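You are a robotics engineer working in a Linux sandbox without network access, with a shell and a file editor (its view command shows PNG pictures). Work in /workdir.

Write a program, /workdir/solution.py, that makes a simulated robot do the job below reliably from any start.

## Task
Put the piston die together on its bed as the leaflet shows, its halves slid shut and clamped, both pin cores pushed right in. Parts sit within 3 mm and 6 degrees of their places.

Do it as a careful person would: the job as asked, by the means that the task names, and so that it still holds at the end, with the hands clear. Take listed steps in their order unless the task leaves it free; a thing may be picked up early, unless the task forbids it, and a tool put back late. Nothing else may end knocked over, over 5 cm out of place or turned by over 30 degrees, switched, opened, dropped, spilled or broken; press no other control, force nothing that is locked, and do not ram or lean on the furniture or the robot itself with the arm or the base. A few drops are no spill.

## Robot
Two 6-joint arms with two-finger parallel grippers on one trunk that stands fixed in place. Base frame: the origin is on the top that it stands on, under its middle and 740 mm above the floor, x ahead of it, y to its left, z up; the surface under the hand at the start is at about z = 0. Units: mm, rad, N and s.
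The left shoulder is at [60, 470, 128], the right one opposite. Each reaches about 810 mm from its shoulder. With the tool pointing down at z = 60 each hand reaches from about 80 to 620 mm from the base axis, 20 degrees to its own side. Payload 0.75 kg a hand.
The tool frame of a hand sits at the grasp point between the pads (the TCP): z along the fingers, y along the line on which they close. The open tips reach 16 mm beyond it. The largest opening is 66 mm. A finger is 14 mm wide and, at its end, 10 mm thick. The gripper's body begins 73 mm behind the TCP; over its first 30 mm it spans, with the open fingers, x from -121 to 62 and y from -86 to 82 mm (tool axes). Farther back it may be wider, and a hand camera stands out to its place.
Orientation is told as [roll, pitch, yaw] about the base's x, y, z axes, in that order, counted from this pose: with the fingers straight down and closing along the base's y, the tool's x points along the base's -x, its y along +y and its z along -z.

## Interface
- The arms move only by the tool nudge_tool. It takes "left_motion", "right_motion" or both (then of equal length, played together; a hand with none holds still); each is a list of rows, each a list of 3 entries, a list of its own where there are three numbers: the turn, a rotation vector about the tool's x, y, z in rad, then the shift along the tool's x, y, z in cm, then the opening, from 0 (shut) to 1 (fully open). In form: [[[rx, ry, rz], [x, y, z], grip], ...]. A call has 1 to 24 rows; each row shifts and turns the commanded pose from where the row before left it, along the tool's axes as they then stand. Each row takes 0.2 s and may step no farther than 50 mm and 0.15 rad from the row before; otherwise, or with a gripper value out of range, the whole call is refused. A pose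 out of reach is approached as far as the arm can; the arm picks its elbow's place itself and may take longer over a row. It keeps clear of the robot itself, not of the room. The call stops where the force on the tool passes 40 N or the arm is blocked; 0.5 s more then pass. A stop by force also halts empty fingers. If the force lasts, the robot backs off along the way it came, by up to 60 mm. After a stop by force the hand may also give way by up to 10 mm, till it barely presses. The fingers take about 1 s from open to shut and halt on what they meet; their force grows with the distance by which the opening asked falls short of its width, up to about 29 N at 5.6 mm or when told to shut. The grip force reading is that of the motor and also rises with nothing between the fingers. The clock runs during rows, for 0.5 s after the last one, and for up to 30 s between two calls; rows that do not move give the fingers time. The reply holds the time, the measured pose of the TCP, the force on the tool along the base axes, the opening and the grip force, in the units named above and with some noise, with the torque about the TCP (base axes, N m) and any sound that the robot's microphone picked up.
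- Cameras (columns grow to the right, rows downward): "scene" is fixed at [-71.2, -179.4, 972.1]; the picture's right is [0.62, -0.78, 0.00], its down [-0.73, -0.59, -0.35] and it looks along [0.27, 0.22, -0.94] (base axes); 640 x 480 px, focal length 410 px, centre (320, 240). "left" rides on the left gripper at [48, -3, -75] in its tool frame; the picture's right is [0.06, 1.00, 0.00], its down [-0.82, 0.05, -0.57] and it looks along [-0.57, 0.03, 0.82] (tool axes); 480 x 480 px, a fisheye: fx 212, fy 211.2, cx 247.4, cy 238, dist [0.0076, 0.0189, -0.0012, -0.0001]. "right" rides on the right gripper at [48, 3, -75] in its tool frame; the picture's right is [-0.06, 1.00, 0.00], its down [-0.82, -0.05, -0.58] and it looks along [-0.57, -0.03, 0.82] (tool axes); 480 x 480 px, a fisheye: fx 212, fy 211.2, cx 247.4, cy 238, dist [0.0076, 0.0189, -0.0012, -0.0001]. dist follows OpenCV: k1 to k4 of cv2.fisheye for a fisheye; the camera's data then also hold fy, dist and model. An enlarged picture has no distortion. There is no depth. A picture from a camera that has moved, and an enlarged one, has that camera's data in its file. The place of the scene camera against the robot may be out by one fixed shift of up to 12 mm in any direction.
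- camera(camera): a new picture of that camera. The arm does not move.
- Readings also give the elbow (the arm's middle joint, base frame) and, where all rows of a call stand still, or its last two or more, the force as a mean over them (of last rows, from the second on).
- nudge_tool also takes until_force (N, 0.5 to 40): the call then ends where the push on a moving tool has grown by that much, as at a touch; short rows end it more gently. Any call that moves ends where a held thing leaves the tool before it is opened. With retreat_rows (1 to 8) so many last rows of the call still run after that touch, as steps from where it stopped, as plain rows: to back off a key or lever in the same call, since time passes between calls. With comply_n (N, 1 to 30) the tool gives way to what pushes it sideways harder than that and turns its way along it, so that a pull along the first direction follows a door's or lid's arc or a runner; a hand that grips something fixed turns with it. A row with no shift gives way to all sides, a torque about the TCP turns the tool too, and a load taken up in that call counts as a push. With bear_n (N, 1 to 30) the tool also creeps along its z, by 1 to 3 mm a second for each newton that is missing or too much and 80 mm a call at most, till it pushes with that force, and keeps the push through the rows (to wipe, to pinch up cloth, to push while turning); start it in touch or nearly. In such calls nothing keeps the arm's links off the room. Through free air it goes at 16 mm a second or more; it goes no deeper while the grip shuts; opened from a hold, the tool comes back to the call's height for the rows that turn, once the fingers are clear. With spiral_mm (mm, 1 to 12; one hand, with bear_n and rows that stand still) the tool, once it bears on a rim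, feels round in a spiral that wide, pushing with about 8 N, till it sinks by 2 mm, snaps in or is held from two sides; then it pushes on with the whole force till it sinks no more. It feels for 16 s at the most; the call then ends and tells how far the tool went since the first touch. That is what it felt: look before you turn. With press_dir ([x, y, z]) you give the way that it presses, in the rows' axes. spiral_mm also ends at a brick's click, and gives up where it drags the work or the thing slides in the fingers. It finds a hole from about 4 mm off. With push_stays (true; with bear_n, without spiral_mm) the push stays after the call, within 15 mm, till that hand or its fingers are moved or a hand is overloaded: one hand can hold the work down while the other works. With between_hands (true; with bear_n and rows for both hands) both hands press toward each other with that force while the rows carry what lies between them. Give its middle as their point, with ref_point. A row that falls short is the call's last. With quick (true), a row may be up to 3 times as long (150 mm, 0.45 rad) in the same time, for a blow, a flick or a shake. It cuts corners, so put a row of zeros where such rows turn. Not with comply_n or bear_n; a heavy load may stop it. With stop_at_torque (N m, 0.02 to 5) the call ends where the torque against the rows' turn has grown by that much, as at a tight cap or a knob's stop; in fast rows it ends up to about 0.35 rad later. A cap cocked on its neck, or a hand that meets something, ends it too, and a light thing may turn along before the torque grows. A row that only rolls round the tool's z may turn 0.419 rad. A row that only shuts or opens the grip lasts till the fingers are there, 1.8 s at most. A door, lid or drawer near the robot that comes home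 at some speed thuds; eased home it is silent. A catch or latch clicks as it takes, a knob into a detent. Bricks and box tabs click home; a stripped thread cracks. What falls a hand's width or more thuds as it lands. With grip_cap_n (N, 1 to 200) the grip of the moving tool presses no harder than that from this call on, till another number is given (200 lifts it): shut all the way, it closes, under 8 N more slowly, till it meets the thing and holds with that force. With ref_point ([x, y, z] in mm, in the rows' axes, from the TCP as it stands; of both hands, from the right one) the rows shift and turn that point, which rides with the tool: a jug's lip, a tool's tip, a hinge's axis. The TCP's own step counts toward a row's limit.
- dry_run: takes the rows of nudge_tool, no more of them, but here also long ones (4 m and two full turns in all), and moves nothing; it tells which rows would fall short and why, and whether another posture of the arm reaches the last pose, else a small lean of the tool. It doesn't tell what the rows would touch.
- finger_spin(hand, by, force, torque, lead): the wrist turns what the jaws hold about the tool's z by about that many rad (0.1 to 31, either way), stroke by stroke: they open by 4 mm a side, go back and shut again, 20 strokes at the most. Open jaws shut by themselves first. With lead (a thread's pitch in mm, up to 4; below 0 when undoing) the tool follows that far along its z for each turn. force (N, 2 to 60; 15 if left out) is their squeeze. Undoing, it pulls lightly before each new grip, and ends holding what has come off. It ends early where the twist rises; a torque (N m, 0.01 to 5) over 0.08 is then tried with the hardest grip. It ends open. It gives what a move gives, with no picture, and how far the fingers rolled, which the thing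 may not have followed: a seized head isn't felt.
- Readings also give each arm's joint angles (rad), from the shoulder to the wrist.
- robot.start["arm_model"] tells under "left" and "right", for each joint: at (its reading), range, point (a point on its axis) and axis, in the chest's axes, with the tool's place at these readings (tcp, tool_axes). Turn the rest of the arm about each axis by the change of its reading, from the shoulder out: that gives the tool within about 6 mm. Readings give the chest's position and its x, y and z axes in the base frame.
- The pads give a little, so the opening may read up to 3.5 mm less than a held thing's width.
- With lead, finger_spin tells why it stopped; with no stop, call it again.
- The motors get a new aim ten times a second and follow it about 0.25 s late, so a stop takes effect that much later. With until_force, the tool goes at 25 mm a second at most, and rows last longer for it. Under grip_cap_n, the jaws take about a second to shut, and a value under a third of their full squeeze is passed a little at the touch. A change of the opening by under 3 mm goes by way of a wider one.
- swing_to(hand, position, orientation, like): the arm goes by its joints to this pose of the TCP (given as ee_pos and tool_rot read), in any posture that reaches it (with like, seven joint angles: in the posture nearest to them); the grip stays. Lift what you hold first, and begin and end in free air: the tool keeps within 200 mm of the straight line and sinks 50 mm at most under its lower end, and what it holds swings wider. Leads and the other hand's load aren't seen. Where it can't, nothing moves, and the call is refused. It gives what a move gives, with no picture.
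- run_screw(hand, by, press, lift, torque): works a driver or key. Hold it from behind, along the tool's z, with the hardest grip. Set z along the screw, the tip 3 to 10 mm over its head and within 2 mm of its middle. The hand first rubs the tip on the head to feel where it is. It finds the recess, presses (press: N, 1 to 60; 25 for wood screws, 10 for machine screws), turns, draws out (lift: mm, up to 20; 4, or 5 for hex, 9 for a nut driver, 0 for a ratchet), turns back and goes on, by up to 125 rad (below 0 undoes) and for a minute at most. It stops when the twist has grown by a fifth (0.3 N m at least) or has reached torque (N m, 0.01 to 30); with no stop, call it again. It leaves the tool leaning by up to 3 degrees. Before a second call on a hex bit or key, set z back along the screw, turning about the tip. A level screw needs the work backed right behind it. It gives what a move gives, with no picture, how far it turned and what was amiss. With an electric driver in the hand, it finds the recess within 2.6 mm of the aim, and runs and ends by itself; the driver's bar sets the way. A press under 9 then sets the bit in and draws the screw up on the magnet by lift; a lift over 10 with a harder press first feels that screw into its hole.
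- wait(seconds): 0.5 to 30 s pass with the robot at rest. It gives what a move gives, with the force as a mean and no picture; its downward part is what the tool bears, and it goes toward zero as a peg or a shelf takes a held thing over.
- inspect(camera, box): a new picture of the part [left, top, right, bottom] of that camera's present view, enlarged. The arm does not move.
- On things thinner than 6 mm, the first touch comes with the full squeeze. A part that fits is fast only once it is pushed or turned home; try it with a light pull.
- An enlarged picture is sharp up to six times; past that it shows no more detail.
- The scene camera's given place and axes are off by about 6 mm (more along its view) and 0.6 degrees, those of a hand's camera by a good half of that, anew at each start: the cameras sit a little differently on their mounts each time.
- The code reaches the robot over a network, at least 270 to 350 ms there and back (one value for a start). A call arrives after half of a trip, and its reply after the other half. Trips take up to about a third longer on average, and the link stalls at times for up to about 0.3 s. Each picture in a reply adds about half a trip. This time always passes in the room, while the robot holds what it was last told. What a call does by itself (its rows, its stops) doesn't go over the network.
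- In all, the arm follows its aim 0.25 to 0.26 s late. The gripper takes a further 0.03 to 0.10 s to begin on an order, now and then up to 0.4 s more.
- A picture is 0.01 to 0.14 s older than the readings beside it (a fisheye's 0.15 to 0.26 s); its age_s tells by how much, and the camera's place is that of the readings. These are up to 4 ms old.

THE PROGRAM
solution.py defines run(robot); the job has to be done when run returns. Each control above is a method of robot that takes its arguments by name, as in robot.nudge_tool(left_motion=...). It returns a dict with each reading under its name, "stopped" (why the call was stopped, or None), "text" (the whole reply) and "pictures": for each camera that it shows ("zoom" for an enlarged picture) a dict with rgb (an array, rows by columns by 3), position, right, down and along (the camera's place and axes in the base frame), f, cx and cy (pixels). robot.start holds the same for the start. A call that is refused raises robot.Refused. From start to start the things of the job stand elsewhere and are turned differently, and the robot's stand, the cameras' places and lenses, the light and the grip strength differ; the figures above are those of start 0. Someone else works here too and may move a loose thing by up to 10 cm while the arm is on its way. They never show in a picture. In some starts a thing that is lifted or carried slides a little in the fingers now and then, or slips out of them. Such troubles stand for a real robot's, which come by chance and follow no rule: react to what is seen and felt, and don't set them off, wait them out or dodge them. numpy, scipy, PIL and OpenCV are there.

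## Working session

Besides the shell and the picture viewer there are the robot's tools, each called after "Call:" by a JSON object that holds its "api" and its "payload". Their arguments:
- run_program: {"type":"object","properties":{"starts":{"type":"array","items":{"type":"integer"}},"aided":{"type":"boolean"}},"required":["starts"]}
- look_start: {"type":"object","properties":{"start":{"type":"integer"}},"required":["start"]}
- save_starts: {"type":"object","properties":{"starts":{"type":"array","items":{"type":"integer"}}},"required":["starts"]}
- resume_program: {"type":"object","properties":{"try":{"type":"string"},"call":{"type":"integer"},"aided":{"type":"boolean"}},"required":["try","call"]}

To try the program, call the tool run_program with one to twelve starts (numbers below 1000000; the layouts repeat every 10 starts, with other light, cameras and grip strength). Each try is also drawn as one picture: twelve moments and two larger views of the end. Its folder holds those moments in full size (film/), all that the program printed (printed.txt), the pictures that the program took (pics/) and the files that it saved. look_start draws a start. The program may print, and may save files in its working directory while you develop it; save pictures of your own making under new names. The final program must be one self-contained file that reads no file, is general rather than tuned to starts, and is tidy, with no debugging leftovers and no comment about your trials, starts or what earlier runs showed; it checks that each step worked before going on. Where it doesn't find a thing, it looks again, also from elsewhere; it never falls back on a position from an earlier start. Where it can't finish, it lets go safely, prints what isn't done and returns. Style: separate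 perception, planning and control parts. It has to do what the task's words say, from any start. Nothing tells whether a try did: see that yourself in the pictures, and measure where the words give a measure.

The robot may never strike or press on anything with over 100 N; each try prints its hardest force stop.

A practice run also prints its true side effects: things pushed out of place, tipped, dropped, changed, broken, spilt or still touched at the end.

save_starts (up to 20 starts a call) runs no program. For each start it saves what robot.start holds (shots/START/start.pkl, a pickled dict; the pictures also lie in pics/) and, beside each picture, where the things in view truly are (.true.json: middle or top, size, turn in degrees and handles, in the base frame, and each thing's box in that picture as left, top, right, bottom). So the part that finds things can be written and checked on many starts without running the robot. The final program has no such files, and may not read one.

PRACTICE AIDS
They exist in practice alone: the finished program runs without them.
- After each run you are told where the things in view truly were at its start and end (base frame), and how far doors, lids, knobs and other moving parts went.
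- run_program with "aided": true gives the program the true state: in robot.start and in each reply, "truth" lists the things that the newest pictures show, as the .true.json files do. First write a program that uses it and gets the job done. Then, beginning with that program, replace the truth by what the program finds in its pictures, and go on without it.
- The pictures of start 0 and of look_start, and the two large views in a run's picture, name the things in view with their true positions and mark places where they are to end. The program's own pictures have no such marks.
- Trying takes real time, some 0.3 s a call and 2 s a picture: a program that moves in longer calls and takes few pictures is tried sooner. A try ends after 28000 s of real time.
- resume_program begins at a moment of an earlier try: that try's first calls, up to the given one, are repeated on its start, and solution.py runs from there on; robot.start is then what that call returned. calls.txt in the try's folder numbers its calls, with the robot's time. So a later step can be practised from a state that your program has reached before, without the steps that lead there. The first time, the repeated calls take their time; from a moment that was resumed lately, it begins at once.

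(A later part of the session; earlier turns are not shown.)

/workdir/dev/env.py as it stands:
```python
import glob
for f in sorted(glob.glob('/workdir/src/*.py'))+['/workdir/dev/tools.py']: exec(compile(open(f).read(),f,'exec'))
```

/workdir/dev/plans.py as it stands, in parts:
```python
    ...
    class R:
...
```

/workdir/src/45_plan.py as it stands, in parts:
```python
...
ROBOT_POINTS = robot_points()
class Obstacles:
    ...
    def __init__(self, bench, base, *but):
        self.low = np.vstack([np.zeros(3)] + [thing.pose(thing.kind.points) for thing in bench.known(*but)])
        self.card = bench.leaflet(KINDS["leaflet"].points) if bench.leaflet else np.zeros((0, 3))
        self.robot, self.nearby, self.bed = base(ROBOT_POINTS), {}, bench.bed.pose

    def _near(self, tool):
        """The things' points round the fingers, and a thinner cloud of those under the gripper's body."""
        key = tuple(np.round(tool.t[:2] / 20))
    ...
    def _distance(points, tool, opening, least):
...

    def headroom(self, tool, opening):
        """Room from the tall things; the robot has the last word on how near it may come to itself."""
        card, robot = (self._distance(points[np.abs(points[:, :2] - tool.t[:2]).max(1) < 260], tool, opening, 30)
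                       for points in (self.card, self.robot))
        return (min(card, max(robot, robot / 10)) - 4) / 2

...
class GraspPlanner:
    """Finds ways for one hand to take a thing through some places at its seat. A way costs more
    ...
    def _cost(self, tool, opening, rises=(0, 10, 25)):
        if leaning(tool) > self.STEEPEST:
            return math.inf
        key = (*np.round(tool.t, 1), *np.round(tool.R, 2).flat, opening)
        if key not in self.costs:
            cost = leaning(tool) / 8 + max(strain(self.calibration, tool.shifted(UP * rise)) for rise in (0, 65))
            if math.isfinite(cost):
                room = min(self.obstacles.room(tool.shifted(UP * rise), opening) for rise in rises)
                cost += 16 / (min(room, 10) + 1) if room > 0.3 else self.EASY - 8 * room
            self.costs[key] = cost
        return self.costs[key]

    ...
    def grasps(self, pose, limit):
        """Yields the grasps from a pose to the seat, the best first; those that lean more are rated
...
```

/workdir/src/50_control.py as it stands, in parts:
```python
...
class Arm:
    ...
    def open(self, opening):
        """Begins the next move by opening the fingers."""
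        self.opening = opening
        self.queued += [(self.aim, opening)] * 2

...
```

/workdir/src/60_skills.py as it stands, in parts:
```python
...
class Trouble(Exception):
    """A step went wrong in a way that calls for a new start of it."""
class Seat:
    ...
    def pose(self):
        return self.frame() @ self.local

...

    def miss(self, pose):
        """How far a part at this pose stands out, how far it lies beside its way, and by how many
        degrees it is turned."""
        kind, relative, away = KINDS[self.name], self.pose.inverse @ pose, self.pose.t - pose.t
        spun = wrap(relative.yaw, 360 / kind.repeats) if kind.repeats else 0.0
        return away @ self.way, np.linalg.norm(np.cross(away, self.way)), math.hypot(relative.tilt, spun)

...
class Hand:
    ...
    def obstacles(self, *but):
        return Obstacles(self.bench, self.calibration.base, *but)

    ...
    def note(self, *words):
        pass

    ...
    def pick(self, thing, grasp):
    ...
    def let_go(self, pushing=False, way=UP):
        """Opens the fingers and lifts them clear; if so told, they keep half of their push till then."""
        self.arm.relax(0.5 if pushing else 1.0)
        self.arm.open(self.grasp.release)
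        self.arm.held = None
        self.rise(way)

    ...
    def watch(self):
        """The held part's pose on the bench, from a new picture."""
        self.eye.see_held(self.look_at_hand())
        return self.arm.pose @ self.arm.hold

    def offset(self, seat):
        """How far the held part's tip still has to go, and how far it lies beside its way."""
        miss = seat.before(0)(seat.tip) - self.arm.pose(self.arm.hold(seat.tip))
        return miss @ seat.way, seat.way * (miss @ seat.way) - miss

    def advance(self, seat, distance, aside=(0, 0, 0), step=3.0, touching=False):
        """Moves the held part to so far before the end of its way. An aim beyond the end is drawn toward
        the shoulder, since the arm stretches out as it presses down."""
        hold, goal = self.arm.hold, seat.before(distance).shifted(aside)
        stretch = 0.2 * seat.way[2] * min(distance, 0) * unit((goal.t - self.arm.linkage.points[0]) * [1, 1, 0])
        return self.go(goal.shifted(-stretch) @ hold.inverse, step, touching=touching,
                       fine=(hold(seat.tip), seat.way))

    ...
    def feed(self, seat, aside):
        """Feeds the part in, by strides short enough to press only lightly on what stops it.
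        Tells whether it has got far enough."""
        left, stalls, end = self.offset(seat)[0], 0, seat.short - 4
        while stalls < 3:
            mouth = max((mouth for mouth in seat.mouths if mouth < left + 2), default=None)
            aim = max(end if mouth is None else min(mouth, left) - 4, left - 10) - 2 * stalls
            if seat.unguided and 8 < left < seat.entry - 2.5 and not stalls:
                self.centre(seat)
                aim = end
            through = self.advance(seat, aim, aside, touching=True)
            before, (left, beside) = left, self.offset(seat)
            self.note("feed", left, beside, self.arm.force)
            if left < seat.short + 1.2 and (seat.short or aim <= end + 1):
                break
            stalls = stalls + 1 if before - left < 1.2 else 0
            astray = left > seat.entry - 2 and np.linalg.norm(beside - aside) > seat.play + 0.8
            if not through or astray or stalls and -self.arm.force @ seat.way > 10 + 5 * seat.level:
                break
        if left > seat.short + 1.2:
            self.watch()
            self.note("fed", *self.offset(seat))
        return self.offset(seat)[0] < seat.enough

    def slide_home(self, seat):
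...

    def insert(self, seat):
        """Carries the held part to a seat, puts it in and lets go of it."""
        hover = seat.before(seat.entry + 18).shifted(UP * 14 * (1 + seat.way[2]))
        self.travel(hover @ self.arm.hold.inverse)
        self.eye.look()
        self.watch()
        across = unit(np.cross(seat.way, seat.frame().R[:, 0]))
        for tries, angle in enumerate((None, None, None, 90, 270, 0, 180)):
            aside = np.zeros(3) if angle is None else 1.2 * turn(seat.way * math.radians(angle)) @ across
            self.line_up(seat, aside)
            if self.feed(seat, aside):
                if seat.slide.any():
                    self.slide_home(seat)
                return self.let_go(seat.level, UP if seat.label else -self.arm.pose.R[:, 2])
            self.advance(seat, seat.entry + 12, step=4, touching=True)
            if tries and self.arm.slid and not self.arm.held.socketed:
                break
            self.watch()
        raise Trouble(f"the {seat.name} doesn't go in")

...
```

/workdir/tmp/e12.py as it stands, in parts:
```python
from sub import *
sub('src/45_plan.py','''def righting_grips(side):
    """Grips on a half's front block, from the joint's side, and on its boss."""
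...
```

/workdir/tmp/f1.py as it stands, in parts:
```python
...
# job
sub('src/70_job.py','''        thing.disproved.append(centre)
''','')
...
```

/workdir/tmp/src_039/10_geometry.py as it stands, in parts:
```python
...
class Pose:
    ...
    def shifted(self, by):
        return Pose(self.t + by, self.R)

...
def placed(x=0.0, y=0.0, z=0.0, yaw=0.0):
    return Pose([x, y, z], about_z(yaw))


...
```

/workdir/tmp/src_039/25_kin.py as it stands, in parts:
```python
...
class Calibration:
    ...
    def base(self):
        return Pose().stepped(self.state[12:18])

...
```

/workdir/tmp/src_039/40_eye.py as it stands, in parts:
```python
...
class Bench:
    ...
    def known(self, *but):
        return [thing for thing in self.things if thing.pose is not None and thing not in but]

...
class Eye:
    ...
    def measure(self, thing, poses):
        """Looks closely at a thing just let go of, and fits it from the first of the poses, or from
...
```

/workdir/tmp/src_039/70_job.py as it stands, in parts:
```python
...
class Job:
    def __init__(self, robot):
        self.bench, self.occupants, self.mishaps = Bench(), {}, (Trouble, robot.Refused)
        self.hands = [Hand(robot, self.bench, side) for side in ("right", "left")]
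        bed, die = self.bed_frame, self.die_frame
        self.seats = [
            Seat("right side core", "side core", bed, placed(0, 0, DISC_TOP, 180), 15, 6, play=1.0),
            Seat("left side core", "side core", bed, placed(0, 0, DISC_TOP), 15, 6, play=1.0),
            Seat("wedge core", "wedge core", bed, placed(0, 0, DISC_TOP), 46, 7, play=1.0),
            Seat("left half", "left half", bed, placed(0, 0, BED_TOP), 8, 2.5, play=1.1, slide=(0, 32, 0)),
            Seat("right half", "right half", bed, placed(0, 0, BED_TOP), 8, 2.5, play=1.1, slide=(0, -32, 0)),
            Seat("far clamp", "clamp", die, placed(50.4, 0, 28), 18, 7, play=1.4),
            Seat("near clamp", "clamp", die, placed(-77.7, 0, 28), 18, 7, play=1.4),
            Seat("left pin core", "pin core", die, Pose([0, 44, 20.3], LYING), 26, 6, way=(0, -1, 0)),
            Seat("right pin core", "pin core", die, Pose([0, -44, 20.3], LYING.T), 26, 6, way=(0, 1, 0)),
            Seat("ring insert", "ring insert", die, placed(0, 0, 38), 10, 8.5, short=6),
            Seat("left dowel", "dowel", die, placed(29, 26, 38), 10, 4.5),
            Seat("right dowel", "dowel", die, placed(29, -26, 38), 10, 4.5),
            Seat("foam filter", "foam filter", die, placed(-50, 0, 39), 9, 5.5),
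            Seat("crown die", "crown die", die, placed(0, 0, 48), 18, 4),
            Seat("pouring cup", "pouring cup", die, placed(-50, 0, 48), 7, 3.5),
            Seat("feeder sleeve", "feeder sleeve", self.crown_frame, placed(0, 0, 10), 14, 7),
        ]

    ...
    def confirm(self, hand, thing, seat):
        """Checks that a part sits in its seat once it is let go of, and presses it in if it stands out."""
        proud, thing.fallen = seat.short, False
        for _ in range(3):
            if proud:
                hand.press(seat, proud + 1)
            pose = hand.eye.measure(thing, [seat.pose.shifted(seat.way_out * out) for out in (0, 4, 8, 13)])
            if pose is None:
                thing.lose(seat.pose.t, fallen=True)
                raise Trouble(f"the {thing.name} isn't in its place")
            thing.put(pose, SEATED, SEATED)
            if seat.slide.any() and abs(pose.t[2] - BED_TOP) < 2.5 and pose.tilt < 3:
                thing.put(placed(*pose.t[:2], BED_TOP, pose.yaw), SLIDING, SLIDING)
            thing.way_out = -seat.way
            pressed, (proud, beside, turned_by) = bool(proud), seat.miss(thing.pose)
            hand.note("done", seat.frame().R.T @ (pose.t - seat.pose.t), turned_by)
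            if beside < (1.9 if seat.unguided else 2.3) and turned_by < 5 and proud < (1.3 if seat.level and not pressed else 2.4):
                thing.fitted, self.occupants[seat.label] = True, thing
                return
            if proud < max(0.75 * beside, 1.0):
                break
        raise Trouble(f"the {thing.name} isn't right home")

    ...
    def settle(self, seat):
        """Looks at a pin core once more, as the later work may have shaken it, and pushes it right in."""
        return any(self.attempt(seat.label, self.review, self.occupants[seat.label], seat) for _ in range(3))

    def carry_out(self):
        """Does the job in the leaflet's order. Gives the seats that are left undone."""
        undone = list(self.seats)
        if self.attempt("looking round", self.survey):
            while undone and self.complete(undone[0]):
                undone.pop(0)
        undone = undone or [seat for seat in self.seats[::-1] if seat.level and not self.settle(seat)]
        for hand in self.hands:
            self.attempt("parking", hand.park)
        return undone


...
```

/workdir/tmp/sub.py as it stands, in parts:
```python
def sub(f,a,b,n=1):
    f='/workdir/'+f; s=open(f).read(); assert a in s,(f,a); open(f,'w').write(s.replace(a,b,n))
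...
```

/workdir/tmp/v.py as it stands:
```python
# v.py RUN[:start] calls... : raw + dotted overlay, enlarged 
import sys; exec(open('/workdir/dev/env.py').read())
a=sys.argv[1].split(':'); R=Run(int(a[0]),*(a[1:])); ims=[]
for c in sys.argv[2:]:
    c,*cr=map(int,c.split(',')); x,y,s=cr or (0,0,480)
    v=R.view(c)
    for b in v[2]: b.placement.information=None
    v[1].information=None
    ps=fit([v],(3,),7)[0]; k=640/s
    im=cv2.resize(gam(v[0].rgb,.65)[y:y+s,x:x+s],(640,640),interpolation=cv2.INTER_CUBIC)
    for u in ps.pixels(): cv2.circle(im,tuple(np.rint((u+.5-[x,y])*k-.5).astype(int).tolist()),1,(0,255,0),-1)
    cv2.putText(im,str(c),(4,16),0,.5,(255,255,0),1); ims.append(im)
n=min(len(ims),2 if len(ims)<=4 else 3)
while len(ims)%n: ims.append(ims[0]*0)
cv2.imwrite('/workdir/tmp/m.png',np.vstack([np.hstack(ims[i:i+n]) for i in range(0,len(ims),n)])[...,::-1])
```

View /workdir/tmp/m.png

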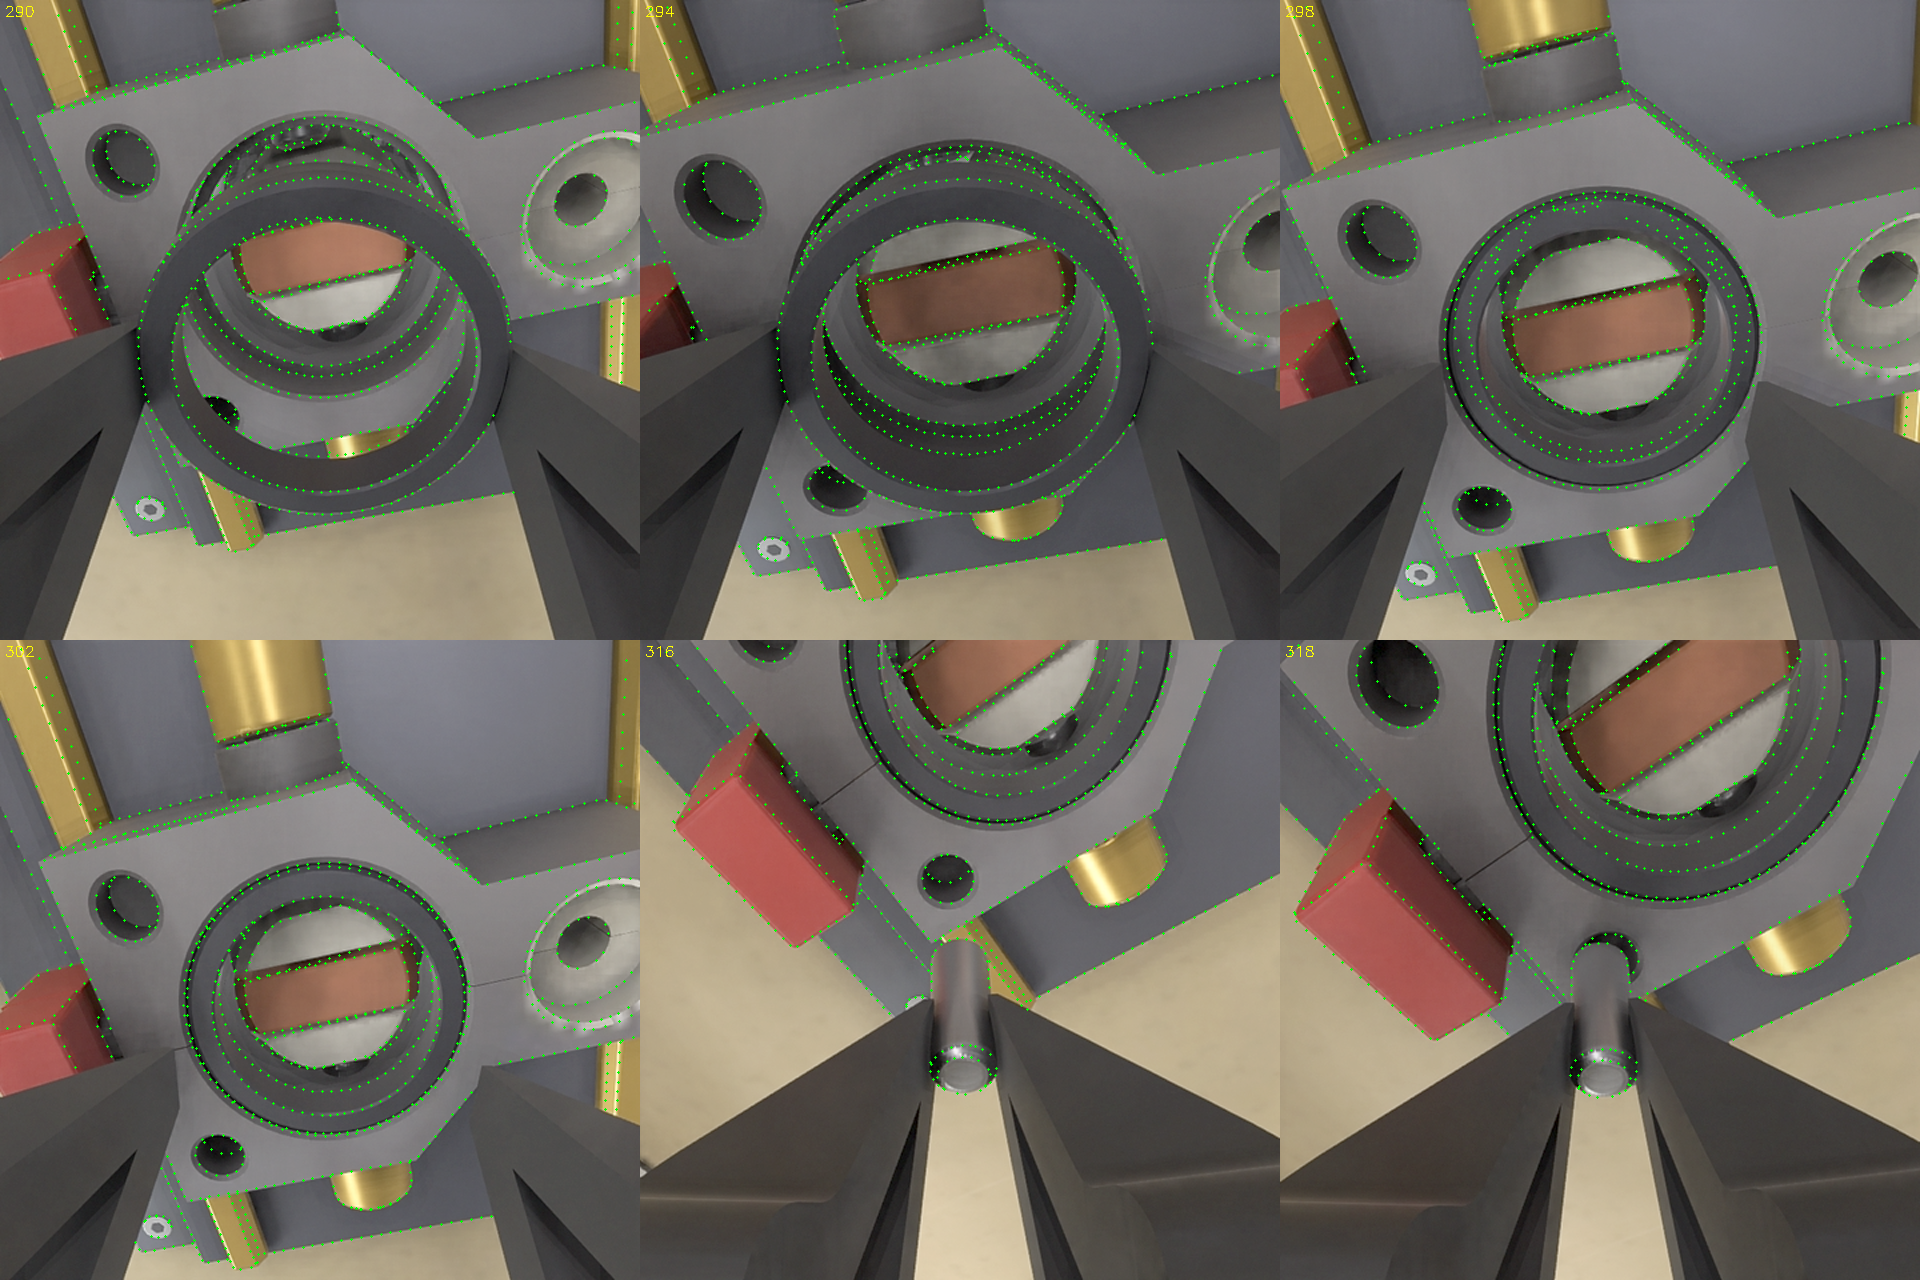

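```bash
cd /workdir; awk '/^== /{n=$2} n==10||n==11' runs/041_start152/trace.txt | grep -v judge | cut -c1-110; python - <<'P'
import pickle
S=pickle.load(open(f'runs/041_start152/states.pkl','rb')); print([c for c in S if 320<c<375])
P
python tmp/v.py 41:152 332 340 350 366; python -c "
import cv2; im=cv2.imread('/workdir/tmp/m.png'); cv2.imwrite('/workdir/tmp/m.png',cv2.resize(im,None,fx=.8,fy=.8,interpolation=cv2.INTER_AREA))"
```

```text
== 10 left dowel at call 302 t=652 wall=863 cpu=102
  [304] grasp right 7.64 9.90 9.83 10.00 left dowel
  [309] at grasp [-0.62 -0.05 -1.55]
  [310] at grasp [ 0.59  0.52 -0.03]
  [316] held True  [-0.13  0.02 -0.18] [-0.05  1.78  0.02] 8.5
  [318] line 0.00 [ 1.8  -0.68  0.  ] 0.46
  [320] line -0.11 [ 0.62 -0.68  0.  ] 0.37
  [322] line 3.51 [0.94 2.42 0.  ] 0.93
  [324] line 2.24 [-0.26 -1.2   0.  ] 0.59
  [326] line -1.21 [-0.43 -1.08  0.  ] 0.13
  [328] line -0.38 [ 0.24 -1.23  0.  ] 0.19
  [329] feed 8.42 [0.87 0.12 0.  ] [3.  8.9 0.9]
  [330] feed 7.54 [0.33 1.67 0.  ] [2.  7.4 0.7]
  [331] feed 6.80 [0.75 1.34 0.  ] [1.  3.5 6.5]
  [332] fed 6.17 [1.06 1.78 0.  ]
  [336] line 5.13 [1.14 0.92 0.  ] 0.64
  [338] line 4.58 [0.21 1.07 0.  ] 0.71
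  [340] line 4.11 [0.13 1.59 0.  ] 0.60
  [342] line 2.28 [-0.82  0.02  0.  ] 1.54
  [344] line 2.02 [-0.92  0.36  0.  ] 1.60
  [346] line 1.80 [0.58 0.83 0.  ] 1.31
  [347] feed 5.41 [1.12 0.47 0.  ] [2.  9.4 0.7]
  [348] feed -1.11 [0.63 0.42 0.  ] [ 1.2  4.8 -1. ]
  [350] done [ 0.29 -0.21  0.13] 0.73
== 11 right dowel at call 350 t=744 wall=989 cpu=121
  [351] grasp right 3.40 9.90 0.49 0.00 right dowel
  [359] at grasp [-0.09 -0.5  -0.56]
  [361] held True  [-0.06  0.07  0.11] [-0.64  1.52  0.82] 8.5
  [368] line 6.10 [0.62 0.5  0.  ] 0.58
  [369] feed 6.47 [-0.19 -0.95  0.  ] [0.7 3.8 2. ]
  [370] feed 0.69 [-0.01 -0.57  0.  ] [ 0.2  3.8 11.4]
  [372] done [-0.2   0.2   0.58] 0.94
[322, 324, 326, 328, 332, 334, 336, 338, 340, 342, 344, 346, 350, 354, 356, 358, 361, 365, 366, 368, 372]
```

View /workdir/tmp/m.png

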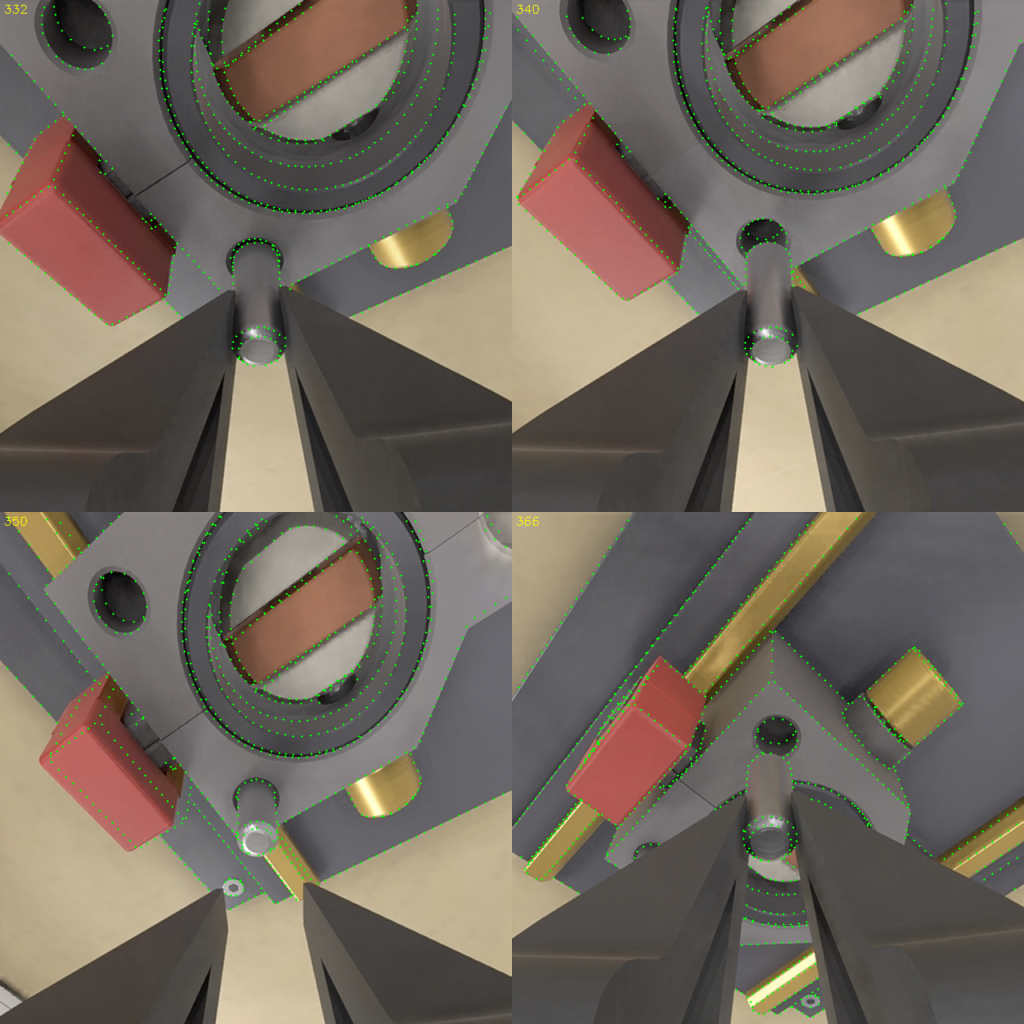

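```bash
cd /workdir; python tmp/v.py 41:147 282 284 287 294; python -c "
import cv2; im=cv2.imread('/workdir/tmp/m.png'); cv2.imwrite('/workdir/tmp/m.png',cv2.resize(im,None,fx=.8,fy=.8,interpolation=cv2.INTER_AREA))"; cat dev/exp4.py | head -50
```

```text
np.set_printoptions(precision=2,suppress=True,linewidth=170)
def down(x,y,z,yaw=0): return Pose([x,y,z],about_z(yaw)@POINTING_DOWN)
def run(robot):
    robot=Log(robot)
    try:
        b=Arm(robot,'left'); b.travel(down(260,400,220),220)
        B=Bench(); a=Arm(robot,'right'); E=Eye(robot,B,a); s=-1; T=[B.add('dowel rack'),B.add('pin rack'),B.add('right half'),B.add('crown die')]; V=[]
        for p,g in ((down(215,150*s,215,-20*s),66),(down(320,270*s,200,-20*s),35),(down(110,190*s,190,-80*s),15)):
            a.travel(p,190,opening=g); v=E.look(); V.append(v); E.measure_fingers(v.picture)
            for t in T: t.pose or B.find(t,V)
        print('fingers',a.calibration.fingers.t)
        bed=B.bed.pose
        def tip(p,yaw): R=about_z(yaw)@POINTING_DOWN; return bed@Pose(np.array(p)-R@FINGERTIPS,R)
        def report(tag):
            v=E.look(); v=E.look(a.pose(FINGERTIPS)); P=bed.inverse@a.pose
            print(tag,v is not None,'tip',P(FINGERTIPS),'tilt',P.R[:,2],'F',[r for n,k,r in robot.items if n=='nudge_tool'][-1]['right_contact_force'],a.gap)
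        a.travel(tip((-20,-60,60),0),150,opening=0); report('free')
        for tag,yaw,p,d in (('z',0,(-20,-60,28),(0,0,-15)),('-x side, far rail',0,(25,-60,25),(22,0,0)),('+x side, near rail',0,(-52,-60,25),(-22,0,0)),
                            ('y side, near rail',90,(-52,-60,25),(-24,0,0)),('-x side deep',90,(-50,-122,6),(0,26,0)),('y side deep',0,(-50,-122,6),(0,30,0))):
            P=tip(p,yaw); a.travel(P.shifted(UP*15),100); E.look(); a.go(P,5); report('  before')
            a.go(P.shifted(bed.R@d),4,touching=True); report(tag); a.go(P,6)
        D=[t for t in B.things if t.name=='dowel'][0]
        a.travel(Pose(D.pose.t+[0,0,90],bed.R@POINTING_DOWN),150,opening=30); E.look()
        for depth,dx in ((3,0),(8,0),(16,0),(5,4),(5,8),(5,11),(5,-4),(5,-8),(5,-11)):
            R=bed.R@POINTING_DOWN; P=Pose(D.pose([0,0,29.7-depth])-R@(FINGERTIPS+[dx,0,0]),R)
            a.go(P.shifted(UP*12),opening=24); E.look(); P=Pose(D.pose([0,0,29.7-depth])-R@(FINGERTIPS+[dx,0,0]),R); a.go(P,4); a.grip(0); a.grip(0,2); E.look(a.pose(FINGERTIPS))
            print(depth,dx,'top in tool',a.pose.inverse(D.pose([0,0,29.7])),'gap',a.gap,[r for n,k,r in robot.items if n=='nudge_tool'][-1]['right_grasp_force']); a.grip(24)
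    finally: robot.save()
```

View /workdir/tmp/m.png

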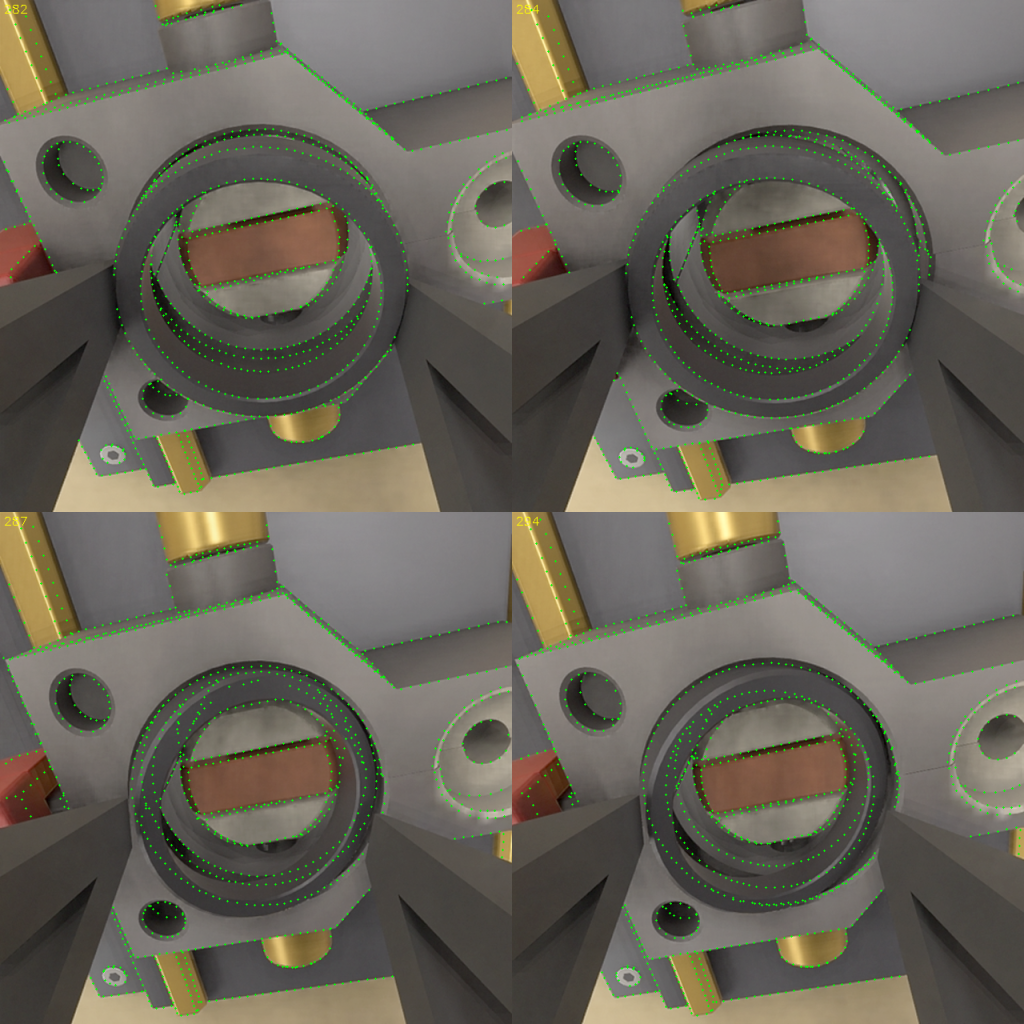

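```bash
cd /workdir; sed -n '/^class Thing/,/^def /p' src/35_find.py; grep -n "socketed" -r src | head; sed -n '/^def judge/,/^def /p' src/35_find.py
```

```text
class Thing:
    """A part or fixture on the bench; its pose is None while it isn't known to lie anywhere."""

    def __init__(self, name):
        self.name, self.kind = name, KINDS[name]
        self.pose = self.covariance = self.drift = self.former = self.lost_at = None
        self.loose = name != "bed" and name not in SEATS
        self.sighted = self.doubted = self.fitted = self.fallen = False
        self.way_out, self.tried, self.vain_searches = UP, [], 0

    def put(self, pose, spread, drift):
        self.pose, self.covariance, self.drift = pose, covariance_of(spread), drift
        self.doubted = False

    def lift(self):
        self.former, self.pose = self.pose or self.former, None

    def lose(self, at, fallen=False):
        self.lift()
        self.lost_at, self.way_out, self.fallen = at, UP, self.fallen or fallen

    def body(self, matched=True):
        placement = Placement(self.pose)
        if matched and self.drift is not None:
            placement.information = np.linalg.inv(self.covariance + covariance_of(self.drift))
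        return Body(self.kind.mesh, placement, matched)

    @property
    def centre(self):
        return self.pose(self.kind.mesh.centre)

    @property
    def socketed(self):
        """Whether the thing was taken out of a socket."""
        return self.name in ("side core", "wedge core", "dowel") and self.former.tilt < 10


class View:
    """A picture, the camera's placement, and the bodies that ride with the camera."""

    def __init__(self, picture, camera, riders):
        self.picture, self.camera, self.riders = picture, camera, riders

    def fixed(self):
        camera = Placement(self.camera.pose)
        return View(self.picture, camera,
                    [Body(body.mesh, camera, False, body.offset) for body in self.riders])

    def with_bodies(self, bodies):
        return self.picture, self.camera, bodies + self.riders

    def pixels(self, points):
        return self.picture.project(self.camera.pose.inverse(points))

    def backdrop(self, pixels, known, floor):
        """Where, in a grid of pixels, a floor of this height should show beside the gripper and
        the known bodies, and how much the picture is like that floor there."""
        grid = np.stack(np.meshgrid(*(np.arange(1.5, n, 4) for n in self.picture.size)), -1)
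        pose = self.camera.pose
        rays = self.picture.rays(grid.reshape(-1, 2)) @ pose.R.T
        depth, owner, _, materials = cast(self.riders + list(known), pose.t, rays)
        height = np.where(owner < 0, 0.0, pose.t[2] + depth * rays[:, 2]) - floor
        on_floor = (owner < 0) & (floor == 0) | (owner >= len(self.riders)) & (floor > 0) & (abs(height - 3) < 6)
        share, likeness = 0.0, 0.0
        for material in np.unique(np.r_[TABLE, materials[on_floor]]):
            own = np.float32(on_floor & (materials == material)).reshape(grid.shape[:2])
            own = self.picture.sample(cv2.blur(own, (2, 2), anchor=(0, 0)), (pixels - 3.5) / 4)
            share, likeness = share + own, np.maximum(likeness, (own > 0) * self.picture.likeness(pixels, material))
        return (share > 0.8) & self.picture.shows(pixels), likeness

    def colour_match(self, body, others):
        """How well the visible surface of a body has its colours, and how much of it is visible."""
        kind_points = body.mesh.points[body.mesh.fans]
        random = np.random.default_rng(0)
        area = np.linalg.norm(np.cross(*(kind_points[:, k] - kind_points[:, 0] for k in (1, 2))), axis=1)
        chosen = kind_points[random.choice(len(area), 400, p=area / area.sum())]
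        points = body.pose((random.dirichlet([1, 1, 1], 400)[:, :, None] * chosen).sum(1))
        eye, pixels = self.camera.pose.t, self.pixels(points)
        rays = unit(points - eye)
        on_body = cast([body], eye, rays)[1] == 0
        _, owner, _, materials = cast([body] + others + self.riders, eye, rays)
        seen = (owner == 0) & self.picture.shows(pixels)
        likeness = np.zeros(len(points))
        for material in np.unique(materials[seen]):
            own = seen & (materials == material)
            likeness[own] = self.picture.likeness(pixels[None, own], material)[0]
        return likeness.sum() / max(seen.sum(), 1), seen.sum() / max(on_body.sum(), 1)

    def sees_through(self, body, others):
        """Whether the edges of other bodies that a body would hide show all the same."""
        points = EdgePoints(*self.with_bodies([Body(other.mesh, other.placement) for other in others]), 3.0)
        eye = self.camera.pose.t
        ways = points.in_world() - eye
        points.keep(cast([body], eye, unit(ways))[0] < np.linalg.norm(ways, axis=1))
        if len(points) < 12:
            return False
        points.search(3)
        hit, sought = points.support()
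        return hit > 0.62 * sought


def aim_camera(view, bodies, reach):
src/35_find.py:51:    def socketed(self):
src/60_skills.py:282:            if tries and self.arm.slid and not self.arm.held.socketed:
src/60_skills.py:324:            if thing.socketed:
def judge(views, mesh, placement, others, reaches=(8, 4, 3)):
    """Fits a body to views whose cameras are known. Gives its share of edges that are found
    and how well its colours match, in the views that show enough of it."""
    body = Body(mesh, placement)
    views = [view.fixed() for view in views]
    views = [view for view in views if view.colour_match(body, others)[1] > 0.25]
    if not views:
        return 0.0, 0.0
    point_sets = fit([view.with_bodies([body] + others) for view in views], reaches, 3.0)
    hit, sought = np.sum([points.support(body) for points in point_sets], 0)
    colour, visible = np.array([view.colour_match(body, others) for view in views]).T
    return hit / max(sought, 15), float(colour @ visible / max(visible.sum(), 1e-6))


def buried(points, bodies):
```

```bash
cd /workdir/tmp; cat > e13.py <<'P'
from sub import *
sub('src/45_plan.py','''        self.robot, self.nearby, self.bed = base(ROBOT_POINTS), {}, bench.bed.pose
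''','''        self.robot, self.nearby, self.bed = base(ROBOT_POINTS), {}, bench.bed.pose
        self.clamps = np.vstack([np.zeros(3)] + [thing.pose(thing.kind.points[::3]) for thing in bench.known(*but)
                                                 if thing.fitted and thing.name == "clamp"])
''')
sub('src/45_plan.py','''    def headroom(self, tool, opening):''','''    def crowding(self, tool, opening):
        """By how much the gripper fails to give the fitted clamps a wide berth; a touch would shift them."""
        return 14 - self._distance(self.clamps, tool, opening, 14)

    def headroom(self, tool, opening):''')
sub('src/45_plan.py','''                cost += 16 / (min(room, 10) + 1) if room > 0.3 else self.EASY - 8 * room
''','''                cost += 16 / (min(room, 10) + 1) if room > 0.3 else self.EASY - 8 * room
                cost += 0.6 * self.obstacles.crowding(tool, opening)
''')
sub('src/60_skills.py','''        left, stalls, end = self.offset(seat)[0], 0, seat.short - 4
''','''        left, stalls, end, astray = self.offset(seat)[0], 0, seat.short - 4, False
''')
sub('src/60_skills.py','''        return self.offset(seat)[0] < seat.enough
''','''        return self.offset(seat)[0] < seat.enough and not astray
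''')
sub('src/60_skills.py','''    def insert(self, seat):''','''    def shift(self, thing, seat):
        """Takes hold of a part that sits beside its place, and slides it there."""
        planner = GraspPlanner(self.calibration, self.obstacles(thing), thing, [seat.pose])
        grasp = next(planner.grasps(thing.pose, planner.EASY), None)
        if grasp is None:
            raise Trouble(f"no grasp reaches the {thing.name}")
        self.pick(thing, grasp)
        for _ in range(4):
            self.advance(seat, 0.5, touching=True)
            self.watch()
            self.note("shifted", *self.offset(seat))
            if abs(self.offset(seat)[1][0]) < 0.7:
                break
        self.let_go()

    def insert(self, seat):''')
sub('src/60_skills.py','''    def miss(self, pose):''','''    def guesses(self):
        """The poses in which a part may be found once it is let go of: in its place, or short of it."""
        shifts = [self.way_out * out for out in (0, 4, 8, 13)]
        shifts += [self.pose.R[:, 0] * along for along in (2, -2, 4, -4, 6, -6)] * self.unguided
        return [self.pose.shifted(shift) for shift in shifts]

    def miss(self, pose):''')
sub('src/70_job.py','''hand.eye.measure(thing, [seat.pose.shifted(seat.way_out * out) for out in (0, 4, 8, 13)])''','''hand.eye.measure(thing, seat.guesses())''')
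sub('src/70_job.py','''            if beside < (1.9 if seat.unguided else 2.3) and turned_by < 5 and proud < (1.3 if seat.level and not pressed else 2.4):
                thing.fitted, self.occupants[seat.label] = True, thing
                return
            if proud < max(0.75 * beside, 1.0):
                break
''','''            deep = proud < (1.3 if seat.level and not pressed else 2.4)
            if deep and beside < (1.8 if seat.unguided else 2.3) and turned_by < 5:
                thing.fitted, self.occupants[seat.label] = True, thing
                return
            if deep and seat.unguided:
                hand.shift(thing, seat)
                proud = 0
            elif proud < max(0.75 * beside, 1.0):
                break
''')
sub('src/70_job.py','''        """Looks at a pin core once more, as the later work may have shaken it, and pushes it right in."""''','''        """Looks at a pin core or a clamp once more, as the later work may have shifted it, and puts it right."""''')
sub('src/70_job.py','''        undone = undone or [seat for seat in self.seats[::-1] if seat.level and not self.settle(seat)]
''','''        movable = [seat for seat in self.seats[::-1] if seat.level or seat.unguided]
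        undone = undone or [seat for seat in movable if not self.settle(seat)]
''')
sub('src/70_job.py','placed(50.4, 0, 28)','placed(50.7, 0, 28)')
sub('src/70_job.py','placed(-77.7, 0, 28)','placed(-77.5, 0, 28)')
P
python e13.py; cd ..; grep -n "astray" src/60_skills.py; cat dev/env.py dev/tools.py | head -90; cat dev/plans.py
```

```text
242:        left, stalls, end, astray = self.offset(seat)[0], 0, seat.short - 4, False
255:            astray = left > seat.entry - 2 and np.linalg.norm(beside - aside) > seat.play + 0.8
256:            if not through or astray or stalls and -self.arm.force @ seat.way > 10 + 5 * seat.level:
261:        return self.offset(seat)[0] < seat.enough and not astray
import glob
for f in sorted(glob.glob('/workdir/src/*.py'))+['/workdir/dev/tools.py']: exec(compile(open(f).read(),f,'exec'))
import sys,glob,inspect as _i
sys.path.insert(0,'/workdir/tmp')
from lg import pics,loadpic,mont
np.set_printoptions(precision=2,suppress=True,linewidth=170)
def campose(d):
    R=np.array([d['right'],d['down'],d['along']]).T; u,_,v=np.linalg.svd(R); return Pose(d['position'],u@v)
def overlay(ps,scale=1,crop=None):
    im=np.ascontiguousarray(cv2.resize(ps.picture.rgb,None,fx=scale,fy=scale,interpolation=cv2.INTER_CUBIC))
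    hit=((ps.trust>0.1)&(np.abs(ps.misses())<1.3)).any(1) if hasattr(ps,'trust') and len(ps) else np.zeros(len(ps),bool)
    for u,h in zip(ps.pixels(),hit):
        x,y=np.rint((u+.5)*scale-.5).astype(int); im[max(y,0):y+(2 if scale>1 else 1),max(x,0):x+(2 if scale>1 else 1)]=(0,255,0) if h else (255,0,255)
    if crop: im=im[crop[1]*scale:crop[3]*scale,crop[0]*scale:crop[2]*scale]
    return im
def aim(picture,camera,bodies,reach):
    ps=EdgePoints(picture,camera,bodies); sh=best_shift(ps,reach); c=ps.pixels().mean(0)
    a,b=picture.rays([c,c+sh]); camera.pose=Pose(camera.pose.t,camera.pose.R@turn(np.cross(b,a))); return sh
class Shape:
    def __init__(s,fn,free=None,fixed=(),**kw):
        s.fn=fn; s.p={k:float(v.default) for k,v in _i.signature(fn).parameters.items()}; s.p.update(kw); s.p0=dict(s.p)
        s.free=[k for k in (free if free is not None else s.p) if k not in fixed]; s.users=[]; s.build()
    def build(s):
        s.mesh=Mesh(s.fn(**s.p))
        for b in s.users: b.mesh=s.mesh
    def body(s,pl,**k): b=Body(s.mesh,pl,**k); s.users.append(b); return b
def shapefit(views,shapes,reaches=(6,4,3,3),spacing=4,sig=2.0):
    for reach in reaches:
        sets=[EdgePoints(*v,spacing) for v in views]; sets=[p for p in sets if len(p)]
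        for p in sets: p.search(reach)
        D={}
        for s in shapes:
            for k in s.free:
                m=Mesh(s.fn(**{**s.p,k:s.p[k]+.002}))
                D[s,k]=(m.points-s.mesh.points)/.002 if m.points.shape==s.mesh.points.shape else print('topology',k) or s.mesh.points*0
        keys=list(D); delta=np.zeros(len(keys)); dl=[]
        for p in sets:
            d=np.zeros((len(keys),len(p),3))
            for j,(s,k) in enumerate(keys):
                for n,b in enumerate(p.bodies):
                    if b in s.users:
                        o=p.owner==n; e=s.mesh.edges[p.edge[o]]; f=p.fraction[o][:,None]; d[j,o]=D[s,k][e[:,0]]*(1-f)+D[s,k][e[:,1]]*f
            dl.append(d)
        for blur in np.geomspace(reach/2,max(.8,reach/8),5):
            terms=[(p.slopes(),*p.pull(blur)) for p in sets]
            free=list({pl:None for sl,_,_ in terms for pl in sl}); n=6*len(free); N=n+len(keys); A=np.zeros((N,N)); v=np.zeros(N)
            for p,d,(sl,w,way) in zip(sets,dl,terms):
                J=np.zeros((len(p),N))
                for pl,b in sl.items(): i=free.index(pl)*6; J[:,i:i+6]=b
                seen=p.in_camera(); here=p.picture.project(seen)
                g=np.stack([((p.picture.project(seen+.01*a)-here)*p.normal).sum(1) for a in np.eye(3)],1)*100@p.camera.pose.R.T
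                for m in np.unique(p.owner): g[p.owner==m]=g[p.owner==m]@p.bodies[m].pose.R
                J[:,n:]=(d*g).sum(2).T; w=w/max(blur,1)**2
                A+=J.T@(J*w[:,None]); v+=J.T@(w*way)
            for i,pl in enumerate(free): A[6*i:6*i+6,6*i:6*i+6]+=pl.information; v[6*i:6*i+6]+=pl.information@pl.prior.minus(pl.pose)
            for j,(s,k) in enumerate(keys): A[n+j,n+j]+=sig**-2; v[n+j]+=(s.p0[k]-s.p[k]-delta[j])/sig**2
            C=np.linalg.inv(A); st=C@v
            for i,pl in enumerate(free): pl.pose=pl.pose.stepped(st[6*i:6*i+6])
            delta+=st[n:]
            for p,d in zip(sets,dl): p.local=p.local+np.einsum('j,jnk->nk',st[n:],d)
        for j,(s,k) in enumerate(keys): s.p[k]+=delta[j]
        for s in shapes: s.build()
    sd=np.sqrt(np.diag(C))[n:]
    for s in shapes: print(s.fn.__name__,', '.join(f'{k}={s.p[k]:.2f}'+('?' if sd[j]>.25 else '') for j,(t,k) in enumerate(keys) if t is s))
    return sets
def mosaic(run,scale=5):
    Z=pics(run,'zoom','mosaic'); S=[p for p in pics(run,'scene')][-1]
    im=cv2.resize(S['rgb'],None,fx=scale,fy=scale,interpolation=cv2.INTER_CUBIC)
    for z in Z:
        x0=int(round(S['cx']*scale-z['cx'])); y0=int(round(S['cy']*scale-z['cy'])); im[y0:y0+480,x0:x0+640]=z['rgb']
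    d=dict(S); d.update(rgb=im,f=Z[0]['f'],cx=S['cx']*scale,cy=S['cy']*scale); return d
def crop(d,P,half,cam=None,out=480):
    pc=Picture({**d,'rgb':d['rgb'][:8,:8]}); cam=cam or campose(d); q=cam.inverse(np.array([P],float)); u=pc.project(q)[0]; h=half*d['f']/q[0,2]
    s=out/(2*h); M=np.array([[s,0,-s*(u[0]-h)],[0,s,-s*(u[1]-h)]]); return cv2.warpAffine(d['rgb'],M,(out,out),flags=cv2.INTER_CUBIC)
def gam(im,g=.6): return (255*(im/255.)**g).astype(np.uint8)
def tool(s,h): return Pose(s[h+'_ee_pos'],Rotation.from_euler('xyz',s[h+'_tool_rot']).as_matrix()@np.diag([-1.,1,-1]))
def fingers(FS,gap,pl,matched=True):
    out=[]
    for m in (Pose(),MIRROR):
        o=m@Pose([0,gap/2,0]); out+=[FS.body(pl,offset=o,matched=matched),Body(KN,pl,False,o)]
    return out+[Body(PALM,pl,False)]
import pickle
class _Lazy(dict):
    def __getitem__(s,k): return cv2.imdecode(dict.__getitem__(s,'png'),1) if k=='rgb' else dict.__getitem__(s,k)
def load_log(d):
    L=pickle.load(open(d+'/log.pkl','rb'))
    for f in glob.glob(d+'/logpics*.pkl'):
        for i,ps in pickle.load(open(f,'rb')).items():
            for c,p in ps.items(): L[i][2]['pictures'][c]=_Lazy(L[i][2]['pictures'][c],png=p)
    return L
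"""plans.py layouts...: plans every grasp from the true poses."""
exec(open('/workdir/dev/env.py').read()); exec(open('/workdir/dev/truth.py').read()); exec(open('/workdir/dev/fake.py').read())
import time
def make(n):
    S=pickle.load(open(f'/workdir/shots/{n}/start.pkl','rb'))
    class R:
        start=S
        class Refused(Exception): pass
        def swing_to(s,**k): return S
    Eye.measure_fingers=lambda s,p:None; Arm.can_follow=lambda s,p:True; Hand.park=lambda s:None
    job=Job(R()); T=true_poses(n); job.bench.bed.pose=T[0][1]
    for nm,p in T[1:]: job.bench.add(nm).put(p,SEATED,SEATED)
    job.bench.leaflet=placed(*LEAF[n%10][:2],0,LEAF[n%10][2]); return job
if __name__=='__main__':
  for n in map(int,sys.argv[1:]):
    job=make(n); out=[]; t0=time.time()
    for seat in job.seats:
        try: t=job.part_for(seat); h,g,_=job.choose(t,seat); out.append(f'{h.arm.hand[0]}{g.cost:.0f}/{180-(t.pose@g.pose).tilt:.0f}')
        except Trouble as e: out.append('NONE:'+seat.label); t=[t for t in job.named(seat.name) if not t.fitted][0]
        t.put(seat.pose,SEATED,SEATED); t.fitted=True
    print(n,' '.join(out),f'{time.time()-t0:.0f}s',flush=True)
```

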